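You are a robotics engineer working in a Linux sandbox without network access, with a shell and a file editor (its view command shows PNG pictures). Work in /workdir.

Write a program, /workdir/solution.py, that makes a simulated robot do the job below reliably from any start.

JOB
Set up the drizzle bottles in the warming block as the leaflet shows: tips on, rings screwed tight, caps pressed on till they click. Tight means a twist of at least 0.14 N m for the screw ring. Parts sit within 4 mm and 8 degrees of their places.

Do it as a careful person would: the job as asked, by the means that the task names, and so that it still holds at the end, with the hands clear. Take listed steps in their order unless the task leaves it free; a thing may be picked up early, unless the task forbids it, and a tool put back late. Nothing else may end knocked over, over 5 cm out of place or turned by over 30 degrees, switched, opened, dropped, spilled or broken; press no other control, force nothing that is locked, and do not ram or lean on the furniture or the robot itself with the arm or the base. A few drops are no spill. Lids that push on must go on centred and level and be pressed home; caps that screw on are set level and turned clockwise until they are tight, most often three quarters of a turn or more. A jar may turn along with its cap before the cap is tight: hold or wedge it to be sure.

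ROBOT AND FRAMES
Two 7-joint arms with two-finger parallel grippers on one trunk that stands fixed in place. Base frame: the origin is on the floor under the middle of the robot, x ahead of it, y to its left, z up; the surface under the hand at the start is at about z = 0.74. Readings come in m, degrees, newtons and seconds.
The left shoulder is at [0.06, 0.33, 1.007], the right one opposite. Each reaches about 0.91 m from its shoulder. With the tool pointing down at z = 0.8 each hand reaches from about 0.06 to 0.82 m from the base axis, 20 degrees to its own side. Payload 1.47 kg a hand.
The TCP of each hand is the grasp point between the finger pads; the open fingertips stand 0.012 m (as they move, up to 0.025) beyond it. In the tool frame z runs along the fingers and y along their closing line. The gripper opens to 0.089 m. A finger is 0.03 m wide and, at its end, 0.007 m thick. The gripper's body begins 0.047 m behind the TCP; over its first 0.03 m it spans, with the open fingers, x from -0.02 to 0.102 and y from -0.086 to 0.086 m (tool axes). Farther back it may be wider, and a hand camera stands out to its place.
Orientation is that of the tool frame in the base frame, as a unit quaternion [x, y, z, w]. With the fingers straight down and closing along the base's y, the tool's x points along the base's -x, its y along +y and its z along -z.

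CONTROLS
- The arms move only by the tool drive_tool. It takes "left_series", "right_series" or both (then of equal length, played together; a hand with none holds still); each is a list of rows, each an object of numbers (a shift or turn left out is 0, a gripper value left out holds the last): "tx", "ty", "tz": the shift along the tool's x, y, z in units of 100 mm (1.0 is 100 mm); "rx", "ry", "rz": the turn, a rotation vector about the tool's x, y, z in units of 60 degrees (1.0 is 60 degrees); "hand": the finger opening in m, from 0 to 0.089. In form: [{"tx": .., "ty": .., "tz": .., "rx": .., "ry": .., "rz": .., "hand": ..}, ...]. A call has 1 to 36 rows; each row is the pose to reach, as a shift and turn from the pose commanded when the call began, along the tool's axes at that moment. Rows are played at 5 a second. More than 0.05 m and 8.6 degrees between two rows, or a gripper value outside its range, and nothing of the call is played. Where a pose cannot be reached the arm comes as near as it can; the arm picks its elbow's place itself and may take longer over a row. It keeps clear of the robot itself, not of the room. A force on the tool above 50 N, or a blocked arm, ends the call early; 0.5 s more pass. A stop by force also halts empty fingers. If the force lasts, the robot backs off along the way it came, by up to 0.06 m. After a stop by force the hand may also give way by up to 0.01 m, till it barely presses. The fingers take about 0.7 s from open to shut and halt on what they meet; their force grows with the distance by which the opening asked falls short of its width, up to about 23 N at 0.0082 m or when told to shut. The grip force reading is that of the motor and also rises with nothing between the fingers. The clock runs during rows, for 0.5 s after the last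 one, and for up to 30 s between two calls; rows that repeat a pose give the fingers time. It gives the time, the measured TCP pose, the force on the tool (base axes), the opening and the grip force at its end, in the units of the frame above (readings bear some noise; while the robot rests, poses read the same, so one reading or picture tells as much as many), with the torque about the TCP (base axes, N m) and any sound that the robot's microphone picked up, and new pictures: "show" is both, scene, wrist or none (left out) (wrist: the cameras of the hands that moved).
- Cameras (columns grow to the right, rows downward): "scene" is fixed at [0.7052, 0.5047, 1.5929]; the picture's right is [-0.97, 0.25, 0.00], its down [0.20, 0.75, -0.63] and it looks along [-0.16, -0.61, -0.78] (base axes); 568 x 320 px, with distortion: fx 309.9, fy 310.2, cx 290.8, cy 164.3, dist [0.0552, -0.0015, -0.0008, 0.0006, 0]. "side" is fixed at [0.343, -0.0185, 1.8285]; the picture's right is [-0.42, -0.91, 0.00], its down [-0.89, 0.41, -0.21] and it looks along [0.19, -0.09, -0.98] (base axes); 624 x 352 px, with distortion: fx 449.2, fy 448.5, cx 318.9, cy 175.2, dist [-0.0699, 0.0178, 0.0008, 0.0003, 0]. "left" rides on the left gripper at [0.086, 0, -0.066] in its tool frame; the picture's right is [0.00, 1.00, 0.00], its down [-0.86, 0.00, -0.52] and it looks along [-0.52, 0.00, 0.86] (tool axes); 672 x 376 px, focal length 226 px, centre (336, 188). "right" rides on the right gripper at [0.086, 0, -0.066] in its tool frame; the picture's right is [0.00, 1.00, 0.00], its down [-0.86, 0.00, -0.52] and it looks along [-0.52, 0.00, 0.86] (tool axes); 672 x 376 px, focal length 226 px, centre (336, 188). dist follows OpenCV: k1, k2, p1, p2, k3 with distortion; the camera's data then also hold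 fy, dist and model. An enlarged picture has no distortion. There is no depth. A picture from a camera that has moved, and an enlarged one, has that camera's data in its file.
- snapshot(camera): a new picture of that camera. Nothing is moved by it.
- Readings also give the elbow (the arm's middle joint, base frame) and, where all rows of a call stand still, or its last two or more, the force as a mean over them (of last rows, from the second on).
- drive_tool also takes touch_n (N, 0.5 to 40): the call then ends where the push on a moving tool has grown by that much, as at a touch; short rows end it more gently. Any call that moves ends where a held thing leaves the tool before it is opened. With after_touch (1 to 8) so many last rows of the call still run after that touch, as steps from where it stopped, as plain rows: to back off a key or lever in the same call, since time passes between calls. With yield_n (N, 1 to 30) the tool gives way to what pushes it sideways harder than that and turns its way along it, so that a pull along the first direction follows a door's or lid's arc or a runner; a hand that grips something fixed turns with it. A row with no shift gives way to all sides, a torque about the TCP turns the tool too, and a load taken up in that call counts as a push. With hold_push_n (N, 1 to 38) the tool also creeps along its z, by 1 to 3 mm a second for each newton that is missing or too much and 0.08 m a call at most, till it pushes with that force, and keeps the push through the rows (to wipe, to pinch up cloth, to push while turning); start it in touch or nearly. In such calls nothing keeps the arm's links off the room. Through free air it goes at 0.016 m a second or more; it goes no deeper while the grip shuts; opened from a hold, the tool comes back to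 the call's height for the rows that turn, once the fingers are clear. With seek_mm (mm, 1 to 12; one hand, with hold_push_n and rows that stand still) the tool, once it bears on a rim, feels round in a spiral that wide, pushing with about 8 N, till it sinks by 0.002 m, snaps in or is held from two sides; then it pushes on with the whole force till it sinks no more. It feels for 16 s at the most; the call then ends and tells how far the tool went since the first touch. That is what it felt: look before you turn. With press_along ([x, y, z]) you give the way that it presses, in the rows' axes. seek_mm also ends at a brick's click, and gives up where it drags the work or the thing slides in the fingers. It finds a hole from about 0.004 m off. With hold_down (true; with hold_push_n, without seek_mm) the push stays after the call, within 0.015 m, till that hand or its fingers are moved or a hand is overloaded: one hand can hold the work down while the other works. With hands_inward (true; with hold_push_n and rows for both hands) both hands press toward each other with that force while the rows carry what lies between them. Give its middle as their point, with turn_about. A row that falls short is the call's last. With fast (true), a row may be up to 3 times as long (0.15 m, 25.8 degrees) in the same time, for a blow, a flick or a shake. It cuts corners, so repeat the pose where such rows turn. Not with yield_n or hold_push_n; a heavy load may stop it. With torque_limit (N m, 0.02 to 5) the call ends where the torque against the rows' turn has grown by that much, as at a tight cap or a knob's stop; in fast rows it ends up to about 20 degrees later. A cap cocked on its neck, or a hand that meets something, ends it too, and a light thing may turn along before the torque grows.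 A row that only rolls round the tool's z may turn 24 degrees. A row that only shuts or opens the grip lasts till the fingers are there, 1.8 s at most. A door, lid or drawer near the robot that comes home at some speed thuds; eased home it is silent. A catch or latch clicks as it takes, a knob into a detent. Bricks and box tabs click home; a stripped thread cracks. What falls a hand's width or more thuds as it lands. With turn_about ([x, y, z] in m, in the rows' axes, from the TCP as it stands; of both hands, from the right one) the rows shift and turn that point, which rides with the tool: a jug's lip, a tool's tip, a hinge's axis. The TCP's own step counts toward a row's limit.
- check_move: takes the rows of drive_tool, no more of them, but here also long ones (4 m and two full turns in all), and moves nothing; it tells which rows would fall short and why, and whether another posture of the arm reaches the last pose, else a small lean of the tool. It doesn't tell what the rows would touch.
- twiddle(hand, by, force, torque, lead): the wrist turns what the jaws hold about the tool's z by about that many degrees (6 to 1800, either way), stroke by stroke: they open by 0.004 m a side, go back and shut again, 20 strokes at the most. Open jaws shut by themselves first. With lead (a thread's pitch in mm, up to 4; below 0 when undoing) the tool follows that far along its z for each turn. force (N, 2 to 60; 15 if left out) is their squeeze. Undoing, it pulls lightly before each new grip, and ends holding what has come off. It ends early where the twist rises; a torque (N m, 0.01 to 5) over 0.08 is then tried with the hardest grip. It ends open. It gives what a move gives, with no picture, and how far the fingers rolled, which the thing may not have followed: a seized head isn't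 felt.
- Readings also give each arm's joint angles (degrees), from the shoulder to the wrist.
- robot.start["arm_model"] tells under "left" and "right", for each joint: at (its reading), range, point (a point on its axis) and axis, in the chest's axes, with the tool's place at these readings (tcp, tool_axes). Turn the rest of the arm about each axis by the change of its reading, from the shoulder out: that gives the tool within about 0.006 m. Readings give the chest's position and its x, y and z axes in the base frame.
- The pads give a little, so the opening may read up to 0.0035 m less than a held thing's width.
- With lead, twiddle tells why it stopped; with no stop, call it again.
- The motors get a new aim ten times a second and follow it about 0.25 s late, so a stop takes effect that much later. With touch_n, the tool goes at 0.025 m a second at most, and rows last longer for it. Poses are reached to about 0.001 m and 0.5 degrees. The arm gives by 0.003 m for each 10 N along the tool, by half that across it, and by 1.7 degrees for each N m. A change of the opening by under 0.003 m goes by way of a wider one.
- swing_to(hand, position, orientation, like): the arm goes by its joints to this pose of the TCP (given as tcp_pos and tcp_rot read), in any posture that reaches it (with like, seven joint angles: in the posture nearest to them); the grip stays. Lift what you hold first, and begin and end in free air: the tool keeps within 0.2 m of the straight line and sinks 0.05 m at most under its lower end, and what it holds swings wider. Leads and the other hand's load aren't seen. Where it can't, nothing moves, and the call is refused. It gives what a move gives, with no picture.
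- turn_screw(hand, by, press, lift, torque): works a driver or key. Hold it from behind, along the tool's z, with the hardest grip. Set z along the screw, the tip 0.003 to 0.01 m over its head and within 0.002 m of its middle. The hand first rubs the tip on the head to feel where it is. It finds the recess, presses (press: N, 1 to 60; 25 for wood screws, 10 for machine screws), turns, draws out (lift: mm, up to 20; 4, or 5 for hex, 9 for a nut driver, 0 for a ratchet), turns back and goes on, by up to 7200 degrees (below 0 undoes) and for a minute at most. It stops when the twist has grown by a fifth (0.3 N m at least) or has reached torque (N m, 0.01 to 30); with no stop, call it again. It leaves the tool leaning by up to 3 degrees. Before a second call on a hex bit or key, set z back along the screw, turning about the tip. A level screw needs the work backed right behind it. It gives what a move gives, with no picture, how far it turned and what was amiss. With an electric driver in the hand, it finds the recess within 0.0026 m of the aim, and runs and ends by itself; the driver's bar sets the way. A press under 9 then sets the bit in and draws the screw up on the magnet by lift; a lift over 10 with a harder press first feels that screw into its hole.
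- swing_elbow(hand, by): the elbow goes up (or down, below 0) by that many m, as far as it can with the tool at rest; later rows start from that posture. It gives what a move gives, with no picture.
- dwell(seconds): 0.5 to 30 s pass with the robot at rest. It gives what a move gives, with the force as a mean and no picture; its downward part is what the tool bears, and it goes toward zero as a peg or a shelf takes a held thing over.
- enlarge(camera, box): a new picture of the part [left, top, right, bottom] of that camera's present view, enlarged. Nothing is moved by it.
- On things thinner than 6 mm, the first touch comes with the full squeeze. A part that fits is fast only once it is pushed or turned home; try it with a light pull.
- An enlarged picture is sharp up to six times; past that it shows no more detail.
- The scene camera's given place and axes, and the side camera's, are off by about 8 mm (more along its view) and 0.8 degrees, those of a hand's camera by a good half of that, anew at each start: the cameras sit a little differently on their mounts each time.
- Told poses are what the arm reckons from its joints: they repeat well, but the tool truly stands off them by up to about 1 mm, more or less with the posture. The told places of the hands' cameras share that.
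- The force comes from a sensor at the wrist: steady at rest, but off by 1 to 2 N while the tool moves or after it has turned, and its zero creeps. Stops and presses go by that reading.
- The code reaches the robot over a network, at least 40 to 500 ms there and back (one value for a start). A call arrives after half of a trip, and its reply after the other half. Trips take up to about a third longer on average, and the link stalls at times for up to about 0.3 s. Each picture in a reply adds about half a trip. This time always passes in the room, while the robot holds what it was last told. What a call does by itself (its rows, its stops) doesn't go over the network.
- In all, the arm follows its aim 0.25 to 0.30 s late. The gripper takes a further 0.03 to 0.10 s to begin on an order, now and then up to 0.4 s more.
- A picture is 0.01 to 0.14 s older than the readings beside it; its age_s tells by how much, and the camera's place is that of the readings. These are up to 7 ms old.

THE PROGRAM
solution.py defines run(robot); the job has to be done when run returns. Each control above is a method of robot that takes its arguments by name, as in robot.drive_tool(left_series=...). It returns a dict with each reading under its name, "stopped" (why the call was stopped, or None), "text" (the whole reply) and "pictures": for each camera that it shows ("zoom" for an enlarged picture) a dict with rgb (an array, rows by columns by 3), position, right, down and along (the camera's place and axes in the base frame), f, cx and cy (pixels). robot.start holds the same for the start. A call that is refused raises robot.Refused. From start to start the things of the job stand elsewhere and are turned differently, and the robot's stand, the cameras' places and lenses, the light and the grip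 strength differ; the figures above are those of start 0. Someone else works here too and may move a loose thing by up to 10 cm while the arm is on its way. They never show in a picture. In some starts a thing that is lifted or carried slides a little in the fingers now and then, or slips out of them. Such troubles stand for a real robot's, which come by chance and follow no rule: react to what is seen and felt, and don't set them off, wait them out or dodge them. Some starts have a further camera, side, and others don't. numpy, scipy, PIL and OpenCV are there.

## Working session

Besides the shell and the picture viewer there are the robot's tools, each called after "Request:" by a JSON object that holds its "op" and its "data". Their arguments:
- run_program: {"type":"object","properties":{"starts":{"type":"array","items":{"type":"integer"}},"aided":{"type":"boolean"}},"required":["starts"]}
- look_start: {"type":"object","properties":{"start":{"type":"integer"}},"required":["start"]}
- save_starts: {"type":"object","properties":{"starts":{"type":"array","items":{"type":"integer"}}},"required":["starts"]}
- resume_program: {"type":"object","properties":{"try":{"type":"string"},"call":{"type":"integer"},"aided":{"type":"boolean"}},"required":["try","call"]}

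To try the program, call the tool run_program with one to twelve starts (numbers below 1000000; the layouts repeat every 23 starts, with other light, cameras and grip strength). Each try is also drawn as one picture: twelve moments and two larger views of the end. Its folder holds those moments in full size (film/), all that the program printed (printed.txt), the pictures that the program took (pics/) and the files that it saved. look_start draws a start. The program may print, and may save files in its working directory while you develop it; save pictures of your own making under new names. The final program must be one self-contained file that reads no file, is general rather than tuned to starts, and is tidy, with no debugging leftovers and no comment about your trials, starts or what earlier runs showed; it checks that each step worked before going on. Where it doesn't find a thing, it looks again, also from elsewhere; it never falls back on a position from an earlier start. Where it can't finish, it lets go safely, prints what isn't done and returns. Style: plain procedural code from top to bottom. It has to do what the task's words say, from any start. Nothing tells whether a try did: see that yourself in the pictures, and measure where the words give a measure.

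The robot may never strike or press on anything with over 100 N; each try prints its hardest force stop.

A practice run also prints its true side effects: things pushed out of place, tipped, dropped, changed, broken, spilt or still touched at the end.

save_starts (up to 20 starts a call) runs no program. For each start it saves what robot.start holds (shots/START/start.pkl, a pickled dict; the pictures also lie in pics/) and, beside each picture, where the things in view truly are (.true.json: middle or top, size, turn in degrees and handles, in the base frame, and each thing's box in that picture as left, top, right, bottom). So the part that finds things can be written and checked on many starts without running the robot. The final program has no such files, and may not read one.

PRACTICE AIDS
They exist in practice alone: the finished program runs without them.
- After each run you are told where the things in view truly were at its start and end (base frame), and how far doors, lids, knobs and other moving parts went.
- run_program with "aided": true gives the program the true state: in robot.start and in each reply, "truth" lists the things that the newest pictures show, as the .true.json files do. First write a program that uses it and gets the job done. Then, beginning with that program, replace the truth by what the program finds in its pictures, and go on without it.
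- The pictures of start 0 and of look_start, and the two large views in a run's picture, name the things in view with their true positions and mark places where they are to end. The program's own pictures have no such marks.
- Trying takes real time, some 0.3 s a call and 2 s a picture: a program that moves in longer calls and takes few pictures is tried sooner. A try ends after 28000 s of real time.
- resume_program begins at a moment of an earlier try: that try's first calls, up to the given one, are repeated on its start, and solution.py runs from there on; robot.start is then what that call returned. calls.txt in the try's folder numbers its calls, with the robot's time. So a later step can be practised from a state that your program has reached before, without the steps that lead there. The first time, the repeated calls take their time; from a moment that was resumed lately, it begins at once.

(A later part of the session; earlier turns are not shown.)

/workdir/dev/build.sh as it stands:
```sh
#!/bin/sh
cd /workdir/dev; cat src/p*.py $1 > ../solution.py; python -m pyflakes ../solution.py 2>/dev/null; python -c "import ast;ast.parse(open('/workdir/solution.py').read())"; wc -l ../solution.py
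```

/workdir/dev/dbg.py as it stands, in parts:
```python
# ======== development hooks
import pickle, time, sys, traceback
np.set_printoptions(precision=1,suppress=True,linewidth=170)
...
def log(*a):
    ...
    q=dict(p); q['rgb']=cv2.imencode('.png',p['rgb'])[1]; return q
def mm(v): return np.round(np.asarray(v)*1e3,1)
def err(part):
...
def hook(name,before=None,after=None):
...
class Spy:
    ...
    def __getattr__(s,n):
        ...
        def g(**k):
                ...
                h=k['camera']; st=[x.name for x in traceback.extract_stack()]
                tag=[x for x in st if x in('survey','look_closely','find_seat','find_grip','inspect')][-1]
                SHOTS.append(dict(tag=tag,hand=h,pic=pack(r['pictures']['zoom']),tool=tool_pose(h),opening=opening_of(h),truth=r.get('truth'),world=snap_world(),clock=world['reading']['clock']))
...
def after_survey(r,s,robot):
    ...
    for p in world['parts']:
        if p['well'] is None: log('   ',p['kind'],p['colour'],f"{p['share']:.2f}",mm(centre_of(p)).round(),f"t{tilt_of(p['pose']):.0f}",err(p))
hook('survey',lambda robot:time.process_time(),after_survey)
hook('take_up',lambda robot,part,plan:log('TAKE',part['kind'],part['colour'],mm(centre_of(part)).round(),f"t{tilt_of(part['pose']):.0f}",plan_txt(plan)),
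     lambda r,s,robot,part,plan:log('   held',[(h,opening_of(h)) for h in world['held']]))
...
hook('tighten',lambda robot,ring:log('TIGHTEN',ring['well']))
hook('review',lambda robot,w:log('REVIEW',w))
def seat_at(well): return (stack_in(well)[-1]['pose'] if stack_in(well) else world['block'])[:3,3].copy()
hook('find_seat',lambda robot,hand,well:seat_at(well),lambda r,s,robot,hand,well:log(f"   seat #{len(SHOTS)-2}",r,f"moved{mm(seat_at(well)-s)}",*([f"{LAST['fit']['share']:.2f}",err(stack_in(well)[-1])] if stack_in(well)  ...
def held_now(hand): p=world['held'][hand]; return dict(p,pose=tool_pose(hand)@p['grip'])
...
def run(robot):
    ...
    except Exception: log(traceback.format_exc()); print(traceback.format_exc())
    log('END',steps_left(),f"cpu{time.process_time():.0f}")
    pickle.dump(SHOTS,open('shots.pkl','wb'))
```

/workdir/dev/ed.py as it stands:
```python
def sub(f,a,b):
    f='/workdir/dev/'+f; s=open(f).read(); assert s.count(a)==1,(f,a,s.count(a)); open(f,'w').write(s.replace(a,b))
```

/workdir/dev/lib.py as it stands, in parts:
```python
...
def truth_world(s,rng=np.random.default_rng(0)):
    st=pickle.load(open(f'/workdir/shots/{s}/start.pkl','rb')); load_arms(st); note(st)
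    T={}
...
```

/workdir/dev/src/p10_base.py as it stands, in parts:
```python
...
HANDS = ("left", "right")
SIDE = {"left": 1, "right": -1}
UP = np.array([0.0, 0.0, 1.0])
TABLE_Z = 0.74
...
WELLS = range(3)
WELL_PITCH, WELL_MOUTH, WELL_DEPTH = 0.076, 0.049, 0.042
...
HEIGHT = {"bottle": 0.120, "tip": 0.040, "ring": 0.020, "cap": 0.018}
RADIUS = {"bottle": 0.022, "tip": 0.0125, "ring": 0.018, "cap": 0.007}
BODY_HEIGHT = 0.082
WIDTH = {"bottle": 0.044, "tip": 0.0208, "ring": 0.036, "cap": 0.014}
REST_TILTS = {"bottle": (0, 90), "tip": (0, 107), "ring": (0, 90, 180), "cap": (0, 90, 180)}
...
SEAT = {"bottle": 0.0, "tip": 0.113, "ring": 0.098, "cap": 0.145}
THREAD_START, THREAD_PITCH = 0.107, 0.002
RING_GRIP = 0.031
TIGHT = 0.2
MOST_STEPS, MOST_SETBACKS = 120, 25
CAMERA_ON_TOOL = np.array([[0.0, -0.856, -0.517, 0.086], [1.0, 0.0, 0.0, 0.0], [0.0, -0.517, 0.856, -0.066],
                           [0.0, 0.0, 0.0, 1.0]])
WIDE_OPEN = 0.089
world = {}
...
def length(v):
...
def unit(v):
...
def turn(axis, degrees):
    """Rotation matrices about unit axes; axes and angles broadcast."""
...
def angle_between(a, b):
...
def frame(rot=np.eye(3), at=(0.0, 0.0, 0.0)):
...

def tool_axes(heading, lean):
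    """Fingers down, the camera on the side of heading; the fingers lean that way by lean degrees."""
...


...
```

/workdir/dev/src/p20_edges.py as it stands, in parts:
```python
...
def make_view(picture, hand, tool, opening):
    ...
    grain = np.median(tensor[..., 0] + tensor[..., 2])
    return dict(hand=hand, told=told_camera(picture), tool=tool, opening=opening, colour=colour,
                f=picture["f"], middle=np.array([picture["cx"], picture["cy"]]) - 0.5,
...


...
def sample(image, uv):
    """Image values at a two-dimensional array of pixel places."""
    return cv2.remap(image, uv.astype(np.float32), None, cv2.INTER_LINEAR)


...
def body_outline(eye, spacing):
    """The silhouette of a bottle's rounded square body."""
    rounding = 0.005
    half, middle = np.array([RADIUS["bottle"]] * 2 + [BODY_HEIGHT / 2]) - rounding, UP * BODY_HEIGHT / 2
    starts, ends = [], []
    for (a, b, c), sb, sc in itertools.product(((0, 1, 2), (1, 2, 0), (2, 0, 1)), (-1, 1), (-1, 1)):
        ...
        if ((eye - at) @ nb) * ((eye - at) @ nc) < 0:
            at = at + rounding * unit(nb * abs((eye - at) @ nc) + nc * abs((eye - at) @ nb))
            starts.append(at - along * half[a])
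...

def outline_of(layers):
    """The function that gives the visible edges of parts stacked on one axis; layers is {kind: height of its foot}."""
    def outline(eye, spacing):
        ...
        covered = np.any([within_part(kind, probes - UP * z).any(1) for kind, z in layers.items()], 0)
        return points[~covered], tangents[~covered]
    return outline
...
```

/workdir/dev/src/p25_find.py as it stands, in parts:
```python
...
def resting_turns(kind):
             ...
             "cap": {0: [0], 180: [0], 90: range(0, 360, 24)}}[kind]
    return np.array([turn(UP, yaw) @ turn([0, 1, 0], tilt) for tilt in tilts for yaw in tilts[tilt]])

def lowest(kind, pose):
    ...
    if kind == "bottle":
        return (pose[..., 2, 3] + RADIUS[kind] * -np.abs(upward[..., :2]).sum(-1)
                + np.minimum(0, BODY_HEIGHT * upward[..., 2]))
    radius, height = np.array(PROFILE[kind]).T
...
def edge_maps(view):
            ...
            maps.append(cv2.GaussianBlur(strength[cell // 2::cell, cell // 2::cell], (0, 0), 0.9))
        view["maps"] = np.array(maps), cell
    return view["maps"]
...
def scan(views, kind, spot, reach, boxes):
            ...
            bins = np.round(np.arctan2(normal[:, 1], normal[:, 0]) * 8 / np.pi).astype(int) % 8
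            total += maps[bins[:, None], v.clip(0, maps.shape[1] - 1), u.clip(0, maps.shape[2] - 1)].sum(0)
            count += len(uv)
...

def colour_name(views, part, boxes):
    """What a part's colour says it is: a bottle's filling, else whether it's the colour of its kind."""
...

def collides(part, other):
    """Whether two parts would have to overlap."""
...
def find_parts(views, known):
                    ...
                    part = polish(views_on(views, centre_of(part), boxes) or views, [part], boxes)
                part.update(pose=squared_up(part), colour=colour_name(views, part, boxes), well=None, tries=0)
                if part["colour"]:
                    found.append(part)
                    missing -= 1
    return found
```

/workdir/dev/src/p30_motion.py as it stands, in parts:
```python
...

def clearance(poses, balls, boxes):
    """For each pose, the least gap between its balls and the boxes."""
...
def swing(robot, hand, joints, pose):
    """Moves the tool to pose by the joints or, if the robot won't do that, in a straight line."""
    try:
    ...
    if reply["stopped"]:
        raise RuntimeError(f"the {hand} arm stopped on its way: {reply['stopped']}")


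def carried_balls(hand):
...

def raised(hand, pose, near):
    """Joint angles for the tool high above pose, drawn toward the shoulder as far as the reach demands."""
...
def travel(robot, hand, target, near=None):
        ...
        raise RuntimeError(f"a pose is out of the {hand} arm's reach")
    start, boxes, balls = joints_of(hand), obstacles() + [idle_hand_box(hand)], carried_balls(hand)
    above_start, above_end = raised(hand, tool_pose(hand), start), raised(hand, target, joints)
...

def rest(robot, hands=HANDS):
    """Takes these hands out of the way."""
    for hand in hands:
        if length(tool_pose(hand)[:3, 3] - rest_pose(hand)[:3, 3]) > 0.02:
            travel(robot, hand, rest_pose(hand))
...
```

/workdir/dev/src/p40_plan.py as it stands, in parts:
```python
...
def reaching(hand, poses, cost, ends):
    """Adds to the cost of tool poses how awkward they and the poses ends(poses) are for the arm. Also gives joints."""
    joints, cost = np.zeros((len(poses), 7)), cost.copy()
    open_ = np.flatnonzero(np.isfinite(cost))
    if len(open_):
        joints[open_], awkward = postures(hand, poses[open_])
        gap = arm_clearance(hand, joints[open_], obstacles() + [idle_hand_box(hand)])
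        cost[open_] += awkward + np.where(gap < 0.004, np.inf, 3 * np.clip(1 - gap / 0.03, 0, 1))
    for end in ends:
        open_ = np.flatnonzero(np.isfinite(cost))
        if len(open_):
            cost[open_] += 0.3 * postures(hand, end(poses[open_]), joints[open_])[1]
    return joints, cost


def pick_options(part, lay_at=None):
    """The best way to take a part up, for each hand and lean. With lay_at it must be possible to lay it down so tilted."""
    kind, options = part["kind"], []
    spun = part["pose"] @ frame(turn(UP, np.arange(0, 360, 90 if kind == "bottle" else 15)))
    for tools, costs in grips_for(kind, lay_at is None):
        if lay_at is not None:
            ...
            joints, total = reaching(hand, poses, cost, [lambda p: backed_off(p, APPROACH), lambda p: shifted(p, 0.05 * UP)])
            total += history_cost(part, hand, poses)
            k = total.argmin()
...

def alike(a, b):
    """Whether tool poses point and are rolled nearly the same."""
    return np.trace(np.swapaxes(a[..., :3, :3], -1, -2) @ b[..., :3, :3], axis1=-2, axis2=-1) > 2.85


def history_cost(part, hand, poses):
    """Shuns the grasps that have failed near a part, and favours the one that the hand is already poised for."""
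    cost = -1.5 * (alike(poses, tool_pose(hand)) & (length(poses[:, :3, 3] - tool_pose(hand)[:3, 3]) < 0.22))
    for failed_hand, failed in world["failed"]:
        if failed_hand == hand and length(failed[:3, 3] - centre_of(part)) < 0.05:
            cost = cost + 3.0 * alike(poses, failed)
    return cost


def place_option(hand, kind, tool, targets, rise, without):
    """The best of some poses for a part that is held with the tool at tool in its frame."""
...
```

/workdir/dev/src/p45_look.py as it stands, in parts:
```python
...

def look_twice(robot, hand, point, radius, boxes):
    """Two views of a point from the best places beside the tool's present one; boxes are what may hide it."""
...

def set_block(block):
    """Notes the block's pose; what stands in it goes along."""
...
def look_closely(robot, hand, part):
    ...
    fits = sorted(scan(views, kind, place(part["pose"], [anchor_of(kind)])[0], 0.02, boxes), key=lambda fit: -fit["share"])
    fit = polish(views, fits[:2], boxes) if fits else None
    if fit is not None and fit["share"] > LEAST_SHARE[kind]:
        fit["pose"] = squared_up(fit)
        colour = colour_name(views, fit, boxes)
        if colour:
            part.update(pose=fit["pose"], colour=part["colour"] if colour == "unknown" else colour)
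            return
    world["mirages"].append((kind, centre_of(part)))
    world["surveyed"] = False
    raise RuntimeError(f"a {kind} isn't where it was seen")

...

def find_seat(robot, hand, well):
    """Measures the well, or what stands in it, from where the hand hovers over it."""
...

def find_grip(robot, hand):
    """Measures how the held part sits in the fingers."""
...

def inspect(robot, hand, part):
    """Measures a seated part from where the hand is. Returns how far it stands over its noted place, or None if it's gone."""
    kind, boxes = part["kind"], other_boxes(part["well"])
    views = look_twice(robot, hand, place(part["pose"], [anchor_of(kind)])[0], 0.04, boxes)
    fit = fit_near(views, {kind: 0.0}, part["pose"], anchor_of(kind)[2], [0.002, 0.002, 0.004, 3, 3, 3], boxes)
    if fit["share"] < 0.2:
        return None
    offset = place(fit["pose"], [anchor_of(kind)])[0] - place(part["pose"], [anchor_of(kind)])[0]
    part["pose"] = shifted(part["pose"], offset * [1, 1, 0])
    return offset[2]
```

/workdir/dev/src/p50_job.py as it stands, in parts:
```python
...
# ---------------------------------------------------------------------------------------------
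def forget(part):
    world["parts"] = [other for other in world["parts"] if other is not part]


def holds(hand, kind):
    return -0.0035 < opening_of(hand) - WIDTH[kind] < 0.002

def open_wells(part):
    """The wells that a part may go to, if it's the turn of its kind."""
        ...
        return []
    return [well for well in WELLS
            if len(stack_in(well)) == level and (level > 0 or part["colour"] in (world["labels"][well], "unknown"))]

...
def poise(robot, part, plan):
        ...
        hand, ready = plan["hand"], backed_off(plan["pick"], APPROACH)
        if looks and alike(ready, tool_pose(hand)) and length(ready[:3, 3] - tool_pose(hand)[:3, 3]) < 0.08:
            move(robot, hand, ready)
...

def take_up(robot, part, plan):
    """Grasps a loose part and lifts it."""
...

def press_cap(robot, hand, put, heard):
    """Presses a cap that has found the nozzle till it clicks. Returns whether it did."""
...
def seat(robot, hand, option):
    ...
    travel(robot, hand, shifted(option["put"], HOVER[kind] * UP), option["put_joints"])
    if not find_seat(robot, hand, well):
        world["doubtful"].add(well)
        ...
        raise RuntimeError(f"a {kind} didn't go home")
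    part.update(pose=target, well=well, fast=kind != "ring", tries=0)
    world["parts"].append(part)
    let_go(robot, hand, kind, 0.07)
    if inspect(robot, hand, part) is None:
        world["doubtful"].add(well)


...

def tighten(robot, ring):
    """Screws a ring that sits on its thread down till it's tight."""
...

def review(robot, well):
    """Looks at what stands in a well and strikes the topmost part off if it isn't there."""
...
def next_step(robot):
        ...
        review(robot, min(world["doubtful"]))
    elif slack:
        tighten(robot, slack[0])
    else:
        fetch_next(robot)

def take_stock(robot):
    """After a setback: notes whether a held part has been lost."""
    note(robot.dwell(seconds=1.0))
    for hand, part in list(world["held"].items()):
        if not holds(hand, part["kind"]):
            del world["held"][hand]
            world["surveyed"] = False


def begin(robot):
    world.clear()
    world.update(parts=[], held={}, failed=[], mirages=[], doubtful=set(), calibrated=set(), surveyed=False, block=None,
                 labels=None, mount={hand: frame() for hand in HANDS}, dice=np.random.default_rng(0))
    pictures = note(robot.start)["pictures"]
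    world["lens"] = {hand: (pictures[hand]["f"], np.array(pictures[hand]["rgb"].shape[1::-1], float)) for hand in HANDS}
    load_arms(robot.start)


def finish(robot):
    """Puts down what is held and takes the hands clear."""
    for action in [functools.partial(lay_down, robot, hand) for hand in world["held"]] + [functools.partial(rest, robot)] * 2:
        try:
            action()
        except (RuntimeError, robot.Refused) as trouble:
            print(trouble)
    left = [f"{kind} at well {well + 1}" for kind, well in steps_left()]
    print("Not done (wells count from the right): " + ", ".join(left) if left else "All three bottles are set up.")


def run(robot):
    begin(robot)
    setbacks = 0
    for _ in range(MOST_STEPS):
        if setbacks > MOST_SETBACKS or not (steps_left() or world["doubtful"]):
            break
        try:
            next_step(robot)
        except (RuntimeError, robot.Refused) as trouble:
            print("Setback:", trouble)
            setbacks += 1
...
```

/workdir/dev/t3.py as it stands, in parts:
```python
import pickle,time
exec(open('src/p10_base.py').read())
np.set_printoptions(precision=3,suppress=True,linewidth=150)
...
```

```bash
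cd /workdir/dev; cp -r src src_011; cat > e1.py <<'E'
from ed import sub
# memory
sub('src/p20_edges.py','opening=opening, colour=colour,','opening=opening, colour=colour.astype(np.uint8),')
sub('src/p20_edges.py','''    return cv2.remap(image, uv.astype(np.float32), None, cv2.INTER_LINEAR)''','''    return cv2.remap(image, uv.astype(np.float32), None, cv2.INTER_LINEAR).astype(np.float32)''')
sub('src/p25_find.py','''view["maps"] = np.array(maps), cell''','''view["maps"] = (np.array(maps) * 255 + 0.5).astype(np.uint8), cell''')
sub('src/p25_find.py','''v.clip(0, maps.shape[1] - 1), u.clip(0, maps.shape[2] - 1)].sum(0)''','''v.clip(0, maps.shape[1] - 1), u.clip(0, maps.shape[2] - 1)].sum(0) / 255''')
# a bottle on its edge
sub('src/p25_find.py','''    return np.array([turn(UP, yaw) @ turn([0, 1, 0], tilt) for tilt in tilts for yaw in tilts[tilt]])''',
'''    turns = [turn(UP, yaw) @ turn([0, 1, 0], tilt) for tilt in tilts for yaw in tilts[tilt]]
    on_edge = [turn(UP, yaw) @ turn([0, 1, 0], 90) @ turn(UP, 45) for yaw in range(0, 360, 12)]
    return np.array(turns + on_edge * (kind == "bottle"))''')
sub('src/p25_find.py','''        return (pose[..., 2, 3] + RADIUS[kind] * -np.abs(upward[..., :2]).sum(-1)
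                + np.minimum(0, BODY_HEIGHT * upward[..., 2]))''','''        return pose[..., 2, 3] + upward[..., 2] * BODY_HEIGHT / 2 - np.abs(upward) @ BODY_CORE - BODY_ROUNDING''')
sub('src/p10_base.py','''BODY_HEIGHT = 0.082
''','''BODY_HEIGHT, BODY_ROUNDING = 0.082, 0.005
BODY_CORE = np.array([RADIUS["bottle"], RADIUS["bottle"], BODY_HEIGHT / 2]) - BODY_ROUNDING
''')
sub('src/p20_edges.py','''    rounding = 0.005
    half, middle = np.array([RADIUS["bottle"]] * 2 + [BODY_HEIGHT / 2]) - rounding, UP * BODY_HEIGHT / 2
''','''    half, middle = BODY_CORE, UP * BODY_HEIGHT / 2
''')
sub('src/p20_edges.py','at = at + rounding * unit','at = at + BODY_ROUNDING * unit')
s=open('src/p25_find.py').read()
a=s.index('def colour_name'); b=s.index('def collides')
s=s[:a]+'''def wall_colours(views, pose, radius, heights, out, boxes):
    """The colours along a line up a part's wall on the side that faces out."""
    return colours_at(views, place(pose, radius * out + np.outer(heights, UP)), pose[:3, :3] @ out, boxes)


def bottle_tints(views, pose, boxes):
    """The colour of a bottle's filling against that of its neck, for each view and each side or edge facing it."""
    tints = []
    for view, angle in itertools.product(views, range(0, 360, 45)):
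        out, (radius, facing) = turn(UP, angle)[:, 0], (0.0285, 0.45) if angle % 90 else (0.022, 0.3)
        if unit(camera_of(view)[:3, 3] - place(pose, [UP * BODY_HEIGHT / 2])[0]) @ pose[:3, :3] @ out > facing:
            body = wall_colours([view], pose, radius, (0.015, 0.03, 0.045, 0.06, 0.072), out, boxes)
            neck = wall_colours([view], pose, 0.0128, (0.098, 0.103, 0.108), out, boxes)
            if min(len(body), len(neck)) > 1:
                tints.append(np.median(body, 0) / np.median(neck, 0))
    return tints


def filling_of(bottle):
    """The name of a bottle's colour, or None. Glare only lightens, so the deeper tints count."""
    tints = np.array(bottle["tints"])
    if not len(tints):
        return None
    if np.percentile(tints.mean(1), 30) < 0.5:
        return "dark"
    return "pink" if np.percentile(pinkness(tints), 70) > 0.12 else "white"


def colour_suits(views, kind, pose, boxes):
    """Whether a supposed cap is red and a supposed ring white."""
    if kind not in ("ring", "cap"):
        return True
    sides, radius = turn(UP, np.arange(0, 360, 90))[..., 0], RADIUS[kind]
    rim = sides * radius * (0.87 if kind == "ring" else 0.7)
    colours = np.vstack([wall_colours(views, pose, radius, [HEIGHT[kind] / 2], out, boxes) for out in sides]
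                        + [colours_at(views, place(pose, rim + UP * z), way * pose[:3, 2], boxes)
                           for z, way in ((0.0, -1), (HEIGHT[kind], 1))])
    if len(colours) < 2:
        return False
    if kind == "cap":
        red, green, blue = np.log(colours).T
        return np.percentile(red - green - 0.5 * np.abs(green - blue), 70) > 0.55
    light = np.percentile(colours, 75, axis=0)
    return light.min() > 80 and light.min() > 0.68 * light.max()


def measured(views, fit, boxes):
    """What a fit tells of a loose part, or None if it doesn't show one."""
    kind, pose = fit["kind"], squared_up(fit)
    if fit["share"] < LEAST_SHARE[kind] or not colour_suits(views, kind, pose, boxes):
        return None
    return dict(fit, pose=pose, tints=bottle_tints(views, fit["pose"], boxes) if kind == "bottle" else [])


'''+s[b:]
open('src/p25_find.py','w').write(s)
sub('src/p25_find.py','''                part.update(pose=squared_up(part), colour=colour_name(views, part, boxes), well=None, tries=0)
                if part["colour"]:
                    found.append(part)
                    missing -= 1''','''                part = measured(views, part, boxes)
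                if part:
                    found.append(dict(part, well=None, tries=0))
                    missing -= 1''')
sub('src/p45_look.py','''    fit = polish(views, fits[:2], boxes) if fits else None
    if fit is not None and fit["share"] > LEAST_SHARE[kind]:
        fit["pose"] = squared_up(fit)
        colour = colour_name(views, fit, boxes)
        if colour:
            part.update(pose=fit["pose"], colour=part["colour"] if colour == "unknown" else colour)
            return
    world["mirages"].append((kind, centre_of(part)))
    world["surveyed"] = False
    raise RuntimeError(f"a {kind} isn't where it was seen")''','''    fit = measured(views, polish(views, fits[:2], boxes), boxes) if fits else None
    if fit is None or (length(centre_of(fit) - centre_of(part)) > 0.035 and fit["share"] < 0.42):
        world["mirages"].append((kind, centre_of(part)))
        world["surveyed"] = False
        raise RuntimeError(f"a {kind} isn't where it was seen")
    same = length(centre_of(fit) - centre_of(part)) < 0.01 and angle_between(fit["pose"][:3, 2], part["pose"][:3, 2]) < 30
    part.update(pose=fit["pose"], tints=fit["tints"] + part["tints"] * same)''')
sub('src/p50_job.py','''    return [well for well in WELLS
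            if len(stack_in(well)) == level and (level > 0 or part["colour"] in (world["labels"][well], "unknown"))]''',
'''    wells = [well for well in WELLS if len(stack_in(well)) == level]
    if level > 0 or (filling_of(part) is None and len(wells) == 1):
        return wells
    return [well for well in wells if world["labels"][well] == filling_of(part)]''')
# the idle arm and the ways
s=open('src/p30_motion.py').read()
a=s.index('def raised'); b=s.index('def rest(')
s=s[:a]+'''def raised(hand, pose, near, height):
    """Joint angles for the tool at a height over pose, drawn toward the shoulder as far as the reach demands."""
    inward = unit((world["arms"][hand]["point"][0] - pose[:3, 3]) * [1, 1, 0])
    rise = max(0.0, TABLE_Z + height - pose[2, 3])
    pulls = np.array([0.0, 0.04, 0.08, 0.13, 0.2])
    joints, cost = postures(hand, shifted(pose, rise * UP + pulls[:, None] * inward), near)
    return [joints[np.argmin(cost + 5 * pulls)]] if np.isfinite(cost.min()) else []


def ways_between(hand, start, target, joints):
    """Lists of postures to pass through on the way to target, the shortest and lowest first."""
    yield []
    middle = list(postures(hand, frame(tool_axes(0.0, 0.0), [0.42, SIDE[hand] * 0.2, TABLE_Z + 0.36])[None])[0])
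    for height in (0.25, 0.33, 0.42):
        first, last = raised(hand, tool_pose(hand), start, height), raised(hand, target, joints, height)
        yield from (first, last, first + last)
    yield first + middle + last


def way_faults(hand, stops):
    """How deep a way by the joints runs into things, and how much it lacks of a good distance from them."""
    path = np.vstack([a + np.linspace(0, 1, 30)[:, None] * (b - a) for a, b in zip(stops, stops[1:])])
    poses, balls, things = forward(hand, path)[0], carried_balls(hand), obstacles()
    gaps = np.array([np.minimum(clearance(poses, balls, [box]), arm_clearance(hand, path, [box]))
                     for box in things + robot_boxes(hand)])
    gaps[len(things):] += 0.02
    wanted = np.min([np.minimum(gaps[:, [end]], 0.012) + 0.2 * length(poses[:, :3, 3] - poses[end, :3, 3])
                     for end in (0, -1)], 0)
    depth = np.max(np.minimum(gaps[:, [0, -1]].min(1), 0) - gaps.min(1))
    return max(0.0, depth - 0.002), max(0.0, np.max(np.minimum(wanted, 0.04) - gaps) - 0.003)


def clear_way(hand, target, near):
    """The postures along a way to target that is clear of the known things, or None."""
    (joints,), (cost,) = postures(hand, target[None], near)
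    start, best, least = joints_of(hand), None, np.inf
    for vias in ways_between(hand, start, target, joints) if np.isfinite(cost) else []:
        depth, lack = way_faults(hand, [start] + vias + [joints])
        if depth == 0 and lack < least:
            best, least = [start] + vias + [joints], lack
        if least == 0:
            break
    return best


def travel(robot, hand, target, near=None):
    """Takes the tool through free air to target, by the joints."""
    stops, legs = clear_way(hand, target, near) or [], []
    for a, b in zip(stops, stops[1:]):
        count = 1 + int(np.max(np.abs(b - a) / [45, 45, 45, 45, 90, 60, 200]))
        legs += [a + (b - a) * (k + 1) / count for k in range(count)]
    for k, leg in enumerate(legs):
        if not swing(robot, hand, leg, target if k == len(legs) - 1 else forward(hand, leg)[0]):
            break
    if length(target[:3, 3] - tool_pose(hand)[:3, 3]) > 0.02 or not alike(target, tool_pose(hand)):
        world["failed"].append((hand, target))
        raise RuntimeError(f"the {hand} arm didn't get to a pose")


'''+s[b:]
open('src/p30_motion.py','w').write(s)
sub('src/p30_motion.py','''    """Moves the tool to pose by the joints or, if the robot won't do that, in a straight line."""''','''    """Moves the tool to pose by the joints or, if the robot won't, in a straight line. Returns whether it got there."""''')
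sub('src/p30_motion.py','''        raise RuntimeError(f"the {hand} arm stopped on its way: {reply['stopped']}")
''','''        raise RuntimeError(f"the {hand} arm stopped on its way: {reply['stopped']}")
    return length(pose[:3, 3] - tool_pose(hand)[:3, 3]) < 0.02
''')
sub('src/p30_motion.py','''def clearance(poses''','''def rest_pose(hand):
    """Where a hand waits: the left one off to its side, the right one short of the wall."""
    heading, x, y = {"left": (55.0, 0.25, 0.60), "right": (0.0, 0.28, -0.38)}[hand]
    return frame(tool_axes(heading, 0.0), [x, y, TABLE_Z + 0.36])


def limb_box(a, b, radius):
    rot = turn(unit(np.cross(UP, b - a + [1e-6, 0, 0])), angle_between(UP, b - a))
    return frame(rot, (a + b) / 2), [radius, radius, length(b - a) / 2 + radius / 2]


@functools.cache
def robot_boxes(hand):
    """Both arms' feet, and the other arm where it waits while this hand works."""
    other = next(other for other in HANDS if other != hand)
    tool, elbow, wrist = forward(other, postures(other, rest_pose(other)[None])[0][0])
    shoulders = [world["arms"][each]["point"][0] for each in (hand, other)]
    chain = [shoulders[1], elbow, wrist, backed_off(tool, 0.25)[:3, 3], tool[:3, 3]]
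    return ([limb_box(shoulder - 0.27 * UP, shoulder, 0.06) for shoulder in shoulders]
            + [limb_box(a, b, 0.085) for a, b in zip(chain, chain[1:])])


def clearance(poses''')
sub('src/p40_plan.py','''def alike(a, b):
    """Whether tool poses point and are rolled nearly the same."""
    return np.trace(np.swapaxes(a[..., :3, :3], -1, -2) @ b[..., :3, :3], axis1=-2, axis2=-1) > 2.85


def history_cost(part, hand, poses):
    """Shuns the grasps that have failed near a part, and favours the one that the hand is already poised for."""
    cost = -1.5 * (alike(poses, tool_pose(hand)) & (length(poses[:, :3, 3] - tool_pose(hand)[:3, 3]) < 0.22))
    for failed_hand, failed in world["failed"]:
        if failed_hand == hand and length(failed[:3, 3] - centre_of(part)) < 0.05:
            cost = cost + 3.0 * alike(poses, failed)
    return cost


''','')
sub('src/p10_base.py','''def tool_axes''','''def alike(a, b, within):
    """Whether poses point and are rolled nearly the same and lie within a distance of each other."""
    return ((np.sum(a[..., :3, :3] * b[..., :3, :3], (-1, -2)) > 2.85)
            & (length(a[..., :3, 3] - b[..., :3, 3]) < within))


def tool_axes''')
sub('src/p30_motion.py','''    if length(target[:3, 3] - tool_pose(hand)[:3, 3]) > 0.02 or not alike(target, tool_pose(hand)):''','''    if not alike(target, tool_pose(hand), 0.02):''')
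sub('src/p30_motion.py','''    return length(pose[:3, 3] - tool_pose(hand)[:3, 3]) < 0.02
''','''    return alike(pose, tool_pose(hand), 0.02)
''')
sub('src/p30_motion.py','''        if length(tool_pose(hand)[:3, 3] - rest_pose(hand)[:3, 3]) > 0.02:''','''        if not alike(tool_pose(hand), rest_pose(hand), 0.02):''')
sub('src/p50_job.py','''        if looks and alike(ready, tool_pose(hand)) and length(ready[:3, 3] - tool_pose(hand)[:3, 3]) < 0.08:''','''        if looks and alike(ready, tool_pose(hand), 0.08):''')
sub('src/p40_plan.py','''            total += history_cost(part, hand, poses)''','''            total -= 1.5 * alike(poses, tool_pose(hand), 0.22)''')
sub('src/p40_plan.py','''    """Adds to the cost of tool poses how awkward they and the poses ends(poses) are for the arm. Also gives joints."""
    joints, cost = np.zeros((len(poses), 7)), cost.copy()
    open_ = np.flatnonzero(np.isfinite(cost))
    if len(open_):
        joints[open_], awkward = postures(hand, poses[open_])
        gap = arm_clearance(hand, joints[open_], obstacles() + [idle_hand_box(hand)])
        cost[open_] += awkward + np.where(gap < 0.004, np.inf, 3 * np.clip(1 - gap / 0.03, 0, 1))
    for end in ends:
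        open_ = np.flatnonzero(np.isfinite(cost))
        if len(open_):
            cost[open_] += 0.3 * postures(hand, end(poses[open_]), joints[open_])[1]
    return joints, cost''','''    """Adds to the cost of tool poses how awkward they and the poses ends(poses) are for the arm. Also gives joints.

    Poses like those that have failed before cost more."""
    joints = np.zeros((len(poses), 7))
    cost = cost + 3.0 * sum(alike(poses, failed, 0.1) for by, failed in world["failed"] if by == hand)
    for end in [None] + ends:
        open_ = np.flatnonzero(np.isfinite(cost))
        if not len(open_):
            break
        if end is None:
            joints[open_], awkward = postures(hand, poses[open_])
            gap = arm_clearance(hand, joints[open_], obstacles() + robot_boxes(hand))
            cost[open_] += awkward + np.where(gap < 0.004, np.inf, 3 * np.clip(1 - gap / 0.03, 0, 1))
        else:
            there, awkward = postures(hand, end(poses[open_]), joints[open_])
            gap = np.minimum(arm_clearance(hand, there, robot_boxes(hand)),
                             clearance(end(poses[open_]), body_balls(WIDE_OPEN), robot_boxes(hand)))
            cost[open_] += 0.3 * awkward + np.where(gap < 0, np.inf, 2 * np.clip(1 - gap / 0.06, 0, 1))
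    return joints, cost''')
sub('src/p45_look.py','obstacles() + [idle_hand_box(hand)]','obstacles() + robot_boxes(hand)')
E
python e1.py; grep -n "colour\"\]\|idle_hand" src/* dbg.py; cat t15.py
```

```text
src/p20_edges.py:38:    rows, columns = view["colour"].shape[:2]
src/p22_block.py:29:        shade = cv2.GaussianBlur(np.log(sample(view["colour"], uv).mean(2) + 10), (0, 0), 1.0)
src/p22_block.py:59:        colours += list(sample(view["colour"], uv[None])[0][facing & in_picture(view, uv)
from lib import *
rng=np.random.default_rng(int(sys.argv[1]))
def relay(p,r):
    txt=f" RELAY({r['hand'][0]} c{r['cost']:.1f} pick{angle_between(r['pick'][:3,2],-UP):.0f} put{angle_between(r['put'][:3,2],-UP):.0f} t{tilt_of(r['target']):.0f})"
    p['pose']=r['target']; z=lowest(p['kind'],p['pose']); p['pose']=squared_up(p,45); p['pose']=shifted(p['pose'],(z-0.001-lowest(p['kind'],p['pose']))*UP)
    return txt
for s in map(int,sys.argv[2:]):
    truth_world(s,rng); out=[]
    for p in world['parts']:
        if p['kind']!='bottle' and gets_boxed_in(p):
            r=plan_relay(p); out.append(f"boxed {p['kind']}"+(relay(p,r) if r else ' NO RELAY'))
    for k in SEAT:
        wells=[0,1,2]
        for p in sorted([p for p in world['parts'] if p['kind']==k],key=lambda p:-tilt_of(p['pose'])):
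            t0=time.time(); w=wells if k!='bottle' else [wells[rng.integers(len(wells))]]
            pl=plan_seating(p,w); txt=f"{k} t{tilt_of(p['pose']):.0f}@{centre_of(p)[:2]}"; odd=pl is None
            if pl is None:
                r=plan_relay(p)
                if r is None: txt+=' NO PLAN AT ALL'
                else: txt+=relay(p,r); pl=plan_seating(p,w)
            if pl is None: txt+=' FAIL'; well=w[0]
            else:
                well=pl['well']; beta=np.degrees(np.arctan2(pl['tool'][0,2],-pl['tool'][2,2])); odd|=pl['cost']>5
                txt+=f" {pl['hand'][0]} w{well} c{pl['cost']:.1f} pick{angle_between(pl['pick'][:3,2],-UP):.0f} b{beta:.0f} {time.time()-t0:.0f}s"
            p['pose']=seat_pose(k,well); p['well']=well; wells.remove(well)
            if k=='ring':
                c=min(seat_option(h,p,frame(tool_axes(0,0),0.03*UP),well,0.015)['cost'] for h in HANDS)
                if c>6: odd=True; txt+=f' SCREW{c:.1f}'
                p['pose']=shifted(p['pose'],-0.009*UP)
            if odd: out.append(txt)
    print('==',s,len(world['parts']),' | '.join(out),flush=True)
```

```bash
cd /workdir/dev; cat > e2.py <<'E'
from ed import sub
sub('src/p20_edges.py','''def outline_of(layers):
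    """The function that gives the visible edges of parts stacked on one axis; layers is {kind: height of its foot}."""''','''def outline_of(layers, above=-1.0):
    """The function that gives the visible edges of parts stacked on one axis; layers is {kind: height of its foot}."""''')
sub('src/p20_edges.py','''        return points[~covered], tangents[~covered]''','''        keep = ~covered & (points[:, 2] > above)
        return points[keep], tangents[keep]''')
s=open('src/p45_look.py').read()
a=s.index('def look_twice'); b=s.index('def set_block')
s=s[:a]+'''def look_twice(robot, hand, point, radius, boxes, probes=None):
    """Two views of a point from the best places beside the tool's present one; boxes are what may hide it.

    With probes, the hand goes farther to get those points in view."""
    start, balls, things = tool_pose(hand), carried_balls(hand), obstacles()
    shifts = np.array([[0, 0, 0], [0, 35, 0], [0, -35, 0], [0, 20, -15], [0, -20, -15], [35, 0, -5], [-35, 0, -5]]) / 1000
    if probes is None:
        probes = point + 0.25 * radius * np.vstack([np.eye(3), -np.eye(3), [0, 0, 0]])
    else:
        shifts = np.vstack([shifts, 2.5 * shifts[1:], [[0, 0, -0.08], [0.06, 0, -0.06], [-0.06, 0, -0.06]]])
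    poses, (focal, size) = start @ frame(at=shifts), world["lens"][hand]
    eyes, seen = (poses @ CAMERA_ON_TOOL)[:, :3, 3], place(inverse(poses @ CAMERA_ON_TOOL), probes)
    missed = (np.abs(seen[..., :2]) * focal > seen[..., 2:] * size / 2).any(-1)
    missed |= [hidden(probes, eye, finger_boxes(pose, opening_of(hand)) + held_boxes(hand, pose) + boxes)
               for pose, eye in zip(poses, eyes)]
    cost = 4 * missed.mean(1) + np.where((postures(hand, poses, joints_of(hand))[1] > 12) & shifts.any(1), np.inf, 0)
    pairs = cost + cost[:, None] - np.minimum(angle_between(eyes - point, (eyes - point)[:, None]), 22) / 15
    least = min(0.008, clearance(start, balls, things) - 0.0005)
    for pair in zip(*np.unravel_index(np.argsort(pairs, None), pairs.shape)):
        stops = shifts[[0, *pair, 0]]
        if clearance(start @ frame(at=np.linspace(stops[:-1], stops[1:], 8)), balls, things).min() >= least:
            break
    views = []
    for k in pair:
        move(robot, hand, poses[k])
        views.append(dict(look(robot, hand, point, radius), blinds=held_boxes(hand, tool_pose(hand))))
    return views


'''+s[b:]
a=s.index('def find_seat'); b=s.index('def find_grip')
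s=s[:a]+'''def tip_shows(views, tip):
    """Whether the cone and nozzle of a tip stand on their bottle."""
    _, share = fit_edges(views, outline_of({"tip": 0.0}, above=0.015),
                         lambda x, view: inverse(camera_of(view)) @ shifted(tip["pose"], x),
                         [0.002, 0.002, 0.002], [0.0015, 0.001, 0.0005, 0.0003, 0.0002], other_boxes(tip["well"]))
    return share > 0.2


def find_well(robot, hand, well):
    """Measures the block from where the hand hovers over a well. Returns whether it is there."""
    mouth, edges = well_floor(well)[:3, 3] + WELL_DEPTH * UP, place(world["block"], block_outline(None, None)[0][::6])
    views = look_twice(robot, hand, mouth, 0.09, thing_boxes()[1:], edges[length(edges - mouth) < 0.13])
    block = fit_block(views, world["block"], [0.004, 0.004, 0.001, 1.0], thing_boxes()[1:])
    if block is not None:
        set_block(block)
    return block is not None


def find_stack(robot, hand, well):
    """Measures what stands in a well from where the hand hovers over it. Returns whether all of it is there."""
    stack = stack_in(well)
    top = max(HEIGHT["bottle"], SEAT[stack[-1]["kind"]] + HEIGHT[stack[-1]["kind"]] / 2)
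    views = look_twice(robot, hand, place(stack[0]["pose"], [top * UP])[0], 0.04, other_boxes(well))
    fit = fit_near(views, {part["kind"]: SEAT[part["kind"]] for part in stack}, stack[0]["pose"], top,
                   [0.002, 0.002, 0.001, 1, 1, 3], other_boxes(well))
    if fit["share"] < 0.2:
        return False
    for part in stack:
        part["pose"] = shifted(fit["pose"], SEAT[part["kind"]] * fit["pose"][:3, 2])
    return len(stack) == 1 or tip_shows(views, stack[1])


'''+s[b:]
a=s.index('def inspect')
s=s[:a]+'''def inspect(robot, hand, part):
    """Measures a seated part from where the hand is. Returns how far it stands over its noted place, or None if it's gone.

    A tip that is gone from under a ring is struck off."""
    kind, boxes, anchor = part["kind"], other_boxes(part["well"]), anchor_of(part["kind"])
    views = look_twice(robot, hand, place(part["pose"], [anchor])[0], 0.04, boxes)
    fit = fit_near(views, {kind: 0.0}, part["pose"], anchor[2], [0.002, 0.002, 0.004, 3, 3, 3], boxes)
    if fit["share"] < 0.2 or (kind == "tip" and not tip_shows(views, dict(part, pose=fit["pose"]))):
        return None
    offset = place(fit["pose"], [anchor])[0] - place(part["pose"], [anchor])[0]
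    part["pose"] = shifted(part["pose"], offset * [1, 1, 0])
    for tip in (other for other in stack_in(part["well"]) if kind == "ring" and other["kind"] == "tip"):
        tip["pose"][:2, 3] = part["pose"][:2, 3]
        if not tip_shows(views, tip):
            forget(tip)
            part["fast"] = world["surveyed"] = False
    return offset[2]
'''
open('src/p45_look.py','w').write(s)
sub('src/p50_job.py','''def forget(part):
    world["parts"] = [other for other in world["parts"] if other is not part]


''','')
sub('src/p45_look.py','''def set_block(''','''def forget(part):
    world["parts"] = [other for other in world["parts"] if other is not part]


def set_block(''')
s=open('src/p50_job.py').read()
a=s.index('def take_up'); b=s.index('def press_cap')
s=s[:a]+'''def hold(hand, part, grip, lay_at=None):
    """Notes that a part is in the hand."""
    forget(part)
    part.update(grip=grip, lay_at=lay_at, well=None, tries=0)
    world["held"][hand] = part


def roll_over(robot, hand, bottle):
    """Turns a bottle that lies on a long edge, and is held by two others, till it will settle on a face."""
    middle = centre_of(bottle)
    turned = frame(turn(bottle["pose"][:3, 2], 30.0), middle + 0.012 * UP) @ shifted(tool_pose(hand), -middle)
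    glide(robot, hand, shifted(tool_pose(hand), 0.012 * UP))
    glide(robot, hand, turned, touch_n=5.0)
    feel_toward(robot, hand, shifted(tool_pose(hand), -0.018 * UP), 0.002)


def take_up(robot, part, plan):
    """Grasps a loose part and lifts it."""
    part["tries"] += 1
    plan = poise(robot, part, plan)
    kind, hand, pick = part["kind"], plan["hand"], plan["pick"]
    _, short = feel_toward(robot, hand, backed_off(pick, 0.012), 0.015)
    if short < 0.003:
        reply, short = feel_toward(robot, hand, pick, 0.002)
        if short < 0.004:
            if reply["stopped"]:
                glide(robot, hand, backed_off(tool_pose(hand), 0.0015))
            set_opening(robot, hand, 0.0)
            if holds(hand, kind):
                hold(hand, part, inverse(tool_pose(hand)) @ pick @ inverse(plan["tool"]),
                     None if plan["well"] is not None else round(tilt_of(plan["target"])))
                move(robot, hand, shifted(tool_pose(hand), 0.05 * UP))
                return
            if kind == "bottle" and tilt_of(part["pose"]) > 45 and opening_of(hand) > WIDTH[kind]:
                roll_over(robot, hand, part)
            world["surveyed"] = opening_of(hand) > 0.003
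    world["failed"].append((hand, pick))
    let_go(robot, hand, kind, APPROACH - 0.01)
    raise RuntimeError(f"a {kind} wasn't grasped")


def release(robot, hand, depth):
    """Lowers the held part by up to depth till it bears on something, and lets go."""
    part = world["held"][hand]
    feel_toward(robot, hand, shifted(tool_pose(hand), -depth * UP), 0.002 + depth / 50, 3.0)
    part["pose"] = tool_pose(hand) @ part["grip"]
    part.update(pose=squared_up(part, 45), tries=0)
    world["parts"].append(part)
    let_go(robot, hand, part["kind"], 0.05)


def lay_down(robot, hand):
    """Puts the held part down on a free spot."""
    part = world["held"][hand]
    tilts = ([] if part["lay_at"] is None else [part["lay_at"]]) + list(REST_TILTS[part["kind"]]) + [125]
    options = (lay_option(hand, part, inverse(part["grip"]), tilt) for tilt in tilts)
    option = next((option for option in options if np.isfinite(option["cost"])), None)
    if option is None:
        travel(robot, hand, frame(tool_axes(0.0, 0.0), free_spots(part)[0] + 0.15 * UP))
        release(robot, hand, 0.15)
    else:
        travel(robot, hand, shifted(option["put"], 0.04 * UP), option["put_joints"])
        _, short = feel_toward(robot, hand, shifted(option["put"], 0.008 * UP), 0.015)
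        release(robot, hand, 0.014 if short < 0.002 else 0.001)


'''+s[b:]
a=s.index('def tighten'); b=s.index('def review')
s=s[:a]+'''def grip_seated(robot, part):
    """Grips a part on a bottle from above. Returns the hand and the pose that it came down from."""
    kind, (hand, axes) = part["kind"], poise_over(robot, part)
    ready = tool_pose(hand)
    if inspect(robot, hand, part) is not None:
        grasp = frame(axes, part["pose"][:3, 3] + TOP_GRIP * UP)
        move(robot, hand, ready)
        if (feel_toward(robot, hand, backed_off(grasp, 0.025), 0.015)[1] < 0.003
                and feel_toward(robot, hand, grasp, 0.003)[1] < 0.003):
            set_opening(robot, hand, 0.0)
            if holds(hand, kind):
                return hand, ready
        let_go(robot, hand, kind, 0.03)
        glide(robot, hand, ready)
    world["doubtful"].add(part["well"])
    raise RuntimeError(f"a {kind} on its bottle wasn't gripped")


def twist(robot, hand, by, **options):
    return note(robot.twiddle(hand=hand, by=by, force=20, lead=np.sign(by) * 1000 * THREAD_PITCH, **options))


def tighten(robot, ring):
    """Screws a ring that sits on its thread down till it's tight."""
    ring["tries"] += 1
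    (hand, ready), stopped = grip_seated(robot, ring), None
    for _ in range(4):
        stopped = stopped or twist(robot, hand, 800, torque=TIGHT)["stopped"]
    glide(robot, hand, backed_off(tool_pose(hand), 0.03))
    travel(robot, hand, ready)
    ring["pose"][2, 3] = stack_in(ring["well"])[0]["pose"][2, 3] + SEAT["ring"]
    over = inspect(robot, hand, ring)
    ring["fast"] = "torque asked for" in (stopped or "") and over is not None and abs(over) < 0.003 and has_tip(ring)
    if not ring["fast"]:
        ring["pose"][2, 3] += np.clip(over or 0.0, 0.0, THREAD_START - SEAT["ring"])
        raise RuntimeError("a ring isn't tight yet")


def take_off(robot, part):
    """Takes a part that doesn't sit right off its bottle again."""
    hand, _ = grip_seated(robot, part)
    if part["kind"] == "ring":
        for _ in range(3):
            twist(robot, hand, -900)
            if holds(hand, "ring"):
                break
        else:
            glide(robot, hand, backed_off(tool_pose(hand), 0.07))
            raise RuntimeError("a ring didn't come off")
    hold(hand, part, inverse(frame(tool_axes(0.0, 0.0), TOP_GRIP * UP)))
    move(robot, hand, shifted(tool_pose(hand), 0.06 * UP))


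'''+s[b:]
open('src/p50_job.py','w').write(s)
sub('src/p50_job.py','''def open_wells(''','''def has_tip(ring):
    return any(part["kind"] == "tip" for part in stack_in(ring["well"]))


def open_wells(''')
sub('src/p10_base.py','RING_GRIP','TOP_GRIP')
sub('src/p50_job.py','RING_GRIP','TOP_GRIP')
sub('src/p50_job.py','''    if not find_seat(robot, hand, well):''','''    if not (find_well if kind == "bottle" else find_stack)(robot, hand, well):''')
sub('src/p50_job.py','''    part.update(pose=target, well=well, fast=kind != "ring", tries=0)
    world["parts"].append(part)
    let_go(robot, hand, kind, 0.07)
    if inspect(robot, hand, part) is None:
        world["doubtful"].add(well)
''','''    part.update(pose=target, well=well, fast=kind != "ring", tries=0)
    world["parts"].append(part)
    let_go(robot, hand, kind, 0.07)
    if inspect(robot, hand, part) is None:
        world["doubtful"].add(well)
''')
sub('src/p50_job.py','''    elif slack:
        tighten(robot, slack[0])
''','''    elif slack and slack[0]["kind"] == "ring" and slack[0]["tries"] < 3 and has_tip(slack[0]):
        tighten(robot, slack[0])
    elif slack:
        take_off(robot, slack[0])
''')
s=open('src/p50_job.py').read()
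a=s.index('def take_stock'); b=s.index('def begin')
s=s[:a]+'''def take_stock(robot):
    """After a setback: notes whether a held part has been lost. One lost over its seat may have fallen into place."""
    note(robot.dwell(seconds=1.0))
    for hand, part in list(world["held"].items()):
        if not holds(hand, part["kind"]):
            del world["held"][hand]
            world["surveyed"] = False
            for well in open_wells(part):
                pose = seat_pose(part["kind"], well)
                if length(((tool_pose(hand) @ part["grip"]) - pose)[:2, 3]) < 0.01:
                    world["parts"].append(dict(part, pose=pose, well=well, fast=part["kind"] in ("bottle", "tip"), tries=0))
                    world["doubtful"].add(well)


def attempt(robot, step, *arguments):
    """Carries a step out. Returns whether it went through."""
    try:
        step(robot, *arguments)
        return True
    except (RuntimeError, robot.Refused) as trouble:
        print("Setback:", trouble)
        take_stock(robot)
        return False


'''+s[b:]
a=s.index('def finish')
s=s[:a]+'''def finish(robot):
    """Puts down what is held, takes the hands clear and tells what isn't done."""
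    for way in ((lay_down,), (lay_down,), (release, 0.35)):
        for hand in list(world["held"]):
            attempt(robot, way[0], hand, *way[1:])
    for hand in HANDS:
        if not attempt(robot, rest, [hand]):
            attempt(robot, glide, hand, shifted(tool_pose(hand), 0.1 * UP))
    left = [f"{kind} at well {well + 1}" for kind, well in steps_left()]
    print("Not done (wells count from the right): " + ", ".join(left) if left else "All three bottles are set up.")


def run(robot):
    begin(robot)
    setbacks = 0
    for _ in range(MOST_STEPS):
        if setbacks > MOST_SETBACKS or not (steps_left() or world["doubtful"]):
            break
        setbacks += not attempt(robot, next_step)
    finish(robot)
'''
open('src/p50_job.py','w').write(s)
# debug hooks
s=open('dbg.py').read()
s=s.replace("p['colour']","col(p)").replace("part['colour']","col(part)")
s=s.replace("def mm(v)","def col(p): return filling_of(p) if p['kind']=='bottle' else ''\ndef mm(v)")
s=s.replace("'find_seat','find_grip'","'find_well','find_stack','find_grip'")
s=s.replace("hook('find_seat',lambda","for _n in('find_well','find_stack'): hook(_n,lambda")
s=s.replace("hook('review',","hook('take_off',lambda robot,p:log('TAKE OFF',p['kind'],p['well']))\nhook('roll_over',lambda *a:log('ROLL OVER'))\nhook('tip_shows',None,lambda r,s,*a:LAST['share']<0.4 and log('   tip_shows',round(LAST['share'],2)))\nhook('fit_edges',None,lambda r,s,*a,**k:LAST.update(share=r[1]))\nhook('clear_way',None,lambda r,s,hand,t,n:r is None and log('   NO WAY',hand,mm(t[:3,3]),joints_of(hand)))\nhook('review',")
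s=s.replace("[mm(world['block'][:3,3])]","[round(LAST['share'],2),mm(world['block'][:3,3])]")
s=s.replace("f\"cpu{time.process_time():.0f}\")","f\"cpu{time.process_time():.0f}\",'MB',resource.getrusage(0).ru_maxrss//1024)").replace("import pickle,","import resource, pickle,")
open('dbg.py','w').write(s)
E
python e2.py; ./build.sh dbg.py; export OMP_NUM_THREADS=1 OPENBLAS_NUM_THREADS=1; sed -i 's/load_arms(st); note(st)/load_arms(st); note(st); robot_boxes.cache_clear()/' lib.py; (python t15.py 1 0 1 2 3 4 5 6 7 8 9 10 11 > a.txt & python t15.py 1 12 13 14 15 16 17 18 19 20 21 22 > b.txt; wait); cat a.txt b.txt | cut -c1-420
```

```text
1874 ../solution.py
== 0 12 
== 1 12 
== 2 12 tip t107@[ 0.43 -0.04] r w0 c6.9 pick7 b100 1s
== 3 12 boxed cap RELAY(l c2.5 pick0 put0 t0)
== 4 12 boxed cap RELAY(l c3.8 pick0 put0 t0)
== 5 12 ring t0@[0.79 0.06] l w2 c5.3 pick30 b-30 1s | cap t180@[ 0.49 -0.22] RELAY(r c5.4 pick0 put55 t125) l w2 c3.8 pick0 b-90 4s
== 6 12 
== 7 12 boxed cap RELAY(l c2.7 pick0 put0 t0)
== 8 12 tip t108@[0.54 0.11] l w2 c8.3 pick8 b100 0s | cap t92@[ 0.69 -0.3 ] RELAY(r c3.4 pick2 put0 t90) r w2 c3.8 pick0 b90 2s
== 9 12 bottle t90@[0.37 0.17] l w1 c7.4 pick20 b-70 0s
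== 10 12 
== 11 12 bottle t90@[0.4  0.25] r w0 c5.6 pick0 b90 0s | ring t90@[ 0.46 -0.27] r w0 c5.9 pick15 b90 1s
== 12 12 boxed tip RELAY(r c0.7 pick0 put0 t0)
== 13 12 tip t107@[ 0.54 -0.27] r w0 c6.7 pick7 b100 0s | ring t0@[ 0.79 -0.04] r w2 c7.7 pick20 b20 1s | ring t0@[ 0.85 -0.15] r w1 c6.7 pick30 b30 1s
== 14 12 
== 15 12 
== 16 12 tip t107@[ 0.77 -0.37] r w2 c14.0 pick0 b107 0s | ring t0@[ 0.72 -0.04] r w2 c5.1 pick10 b10 1s
== 17 12 bottle t90@[0.38 0.24] l w1 c6.7 pick60 b-30 0s
== 18 12 boxed tip RELAY(l c3.8 pick0 put0 t0)
== 19 12 bottle t90@[0.65 0.46] RELAY(l c3.0 pick10 put80 t0) l w1 c0.2 pick0 b0 1s
== 20 12 
== 21 12 ring t0@[0.77 0.06] l w1 c5.1 pick20 b20 1s
== 22 12 
```

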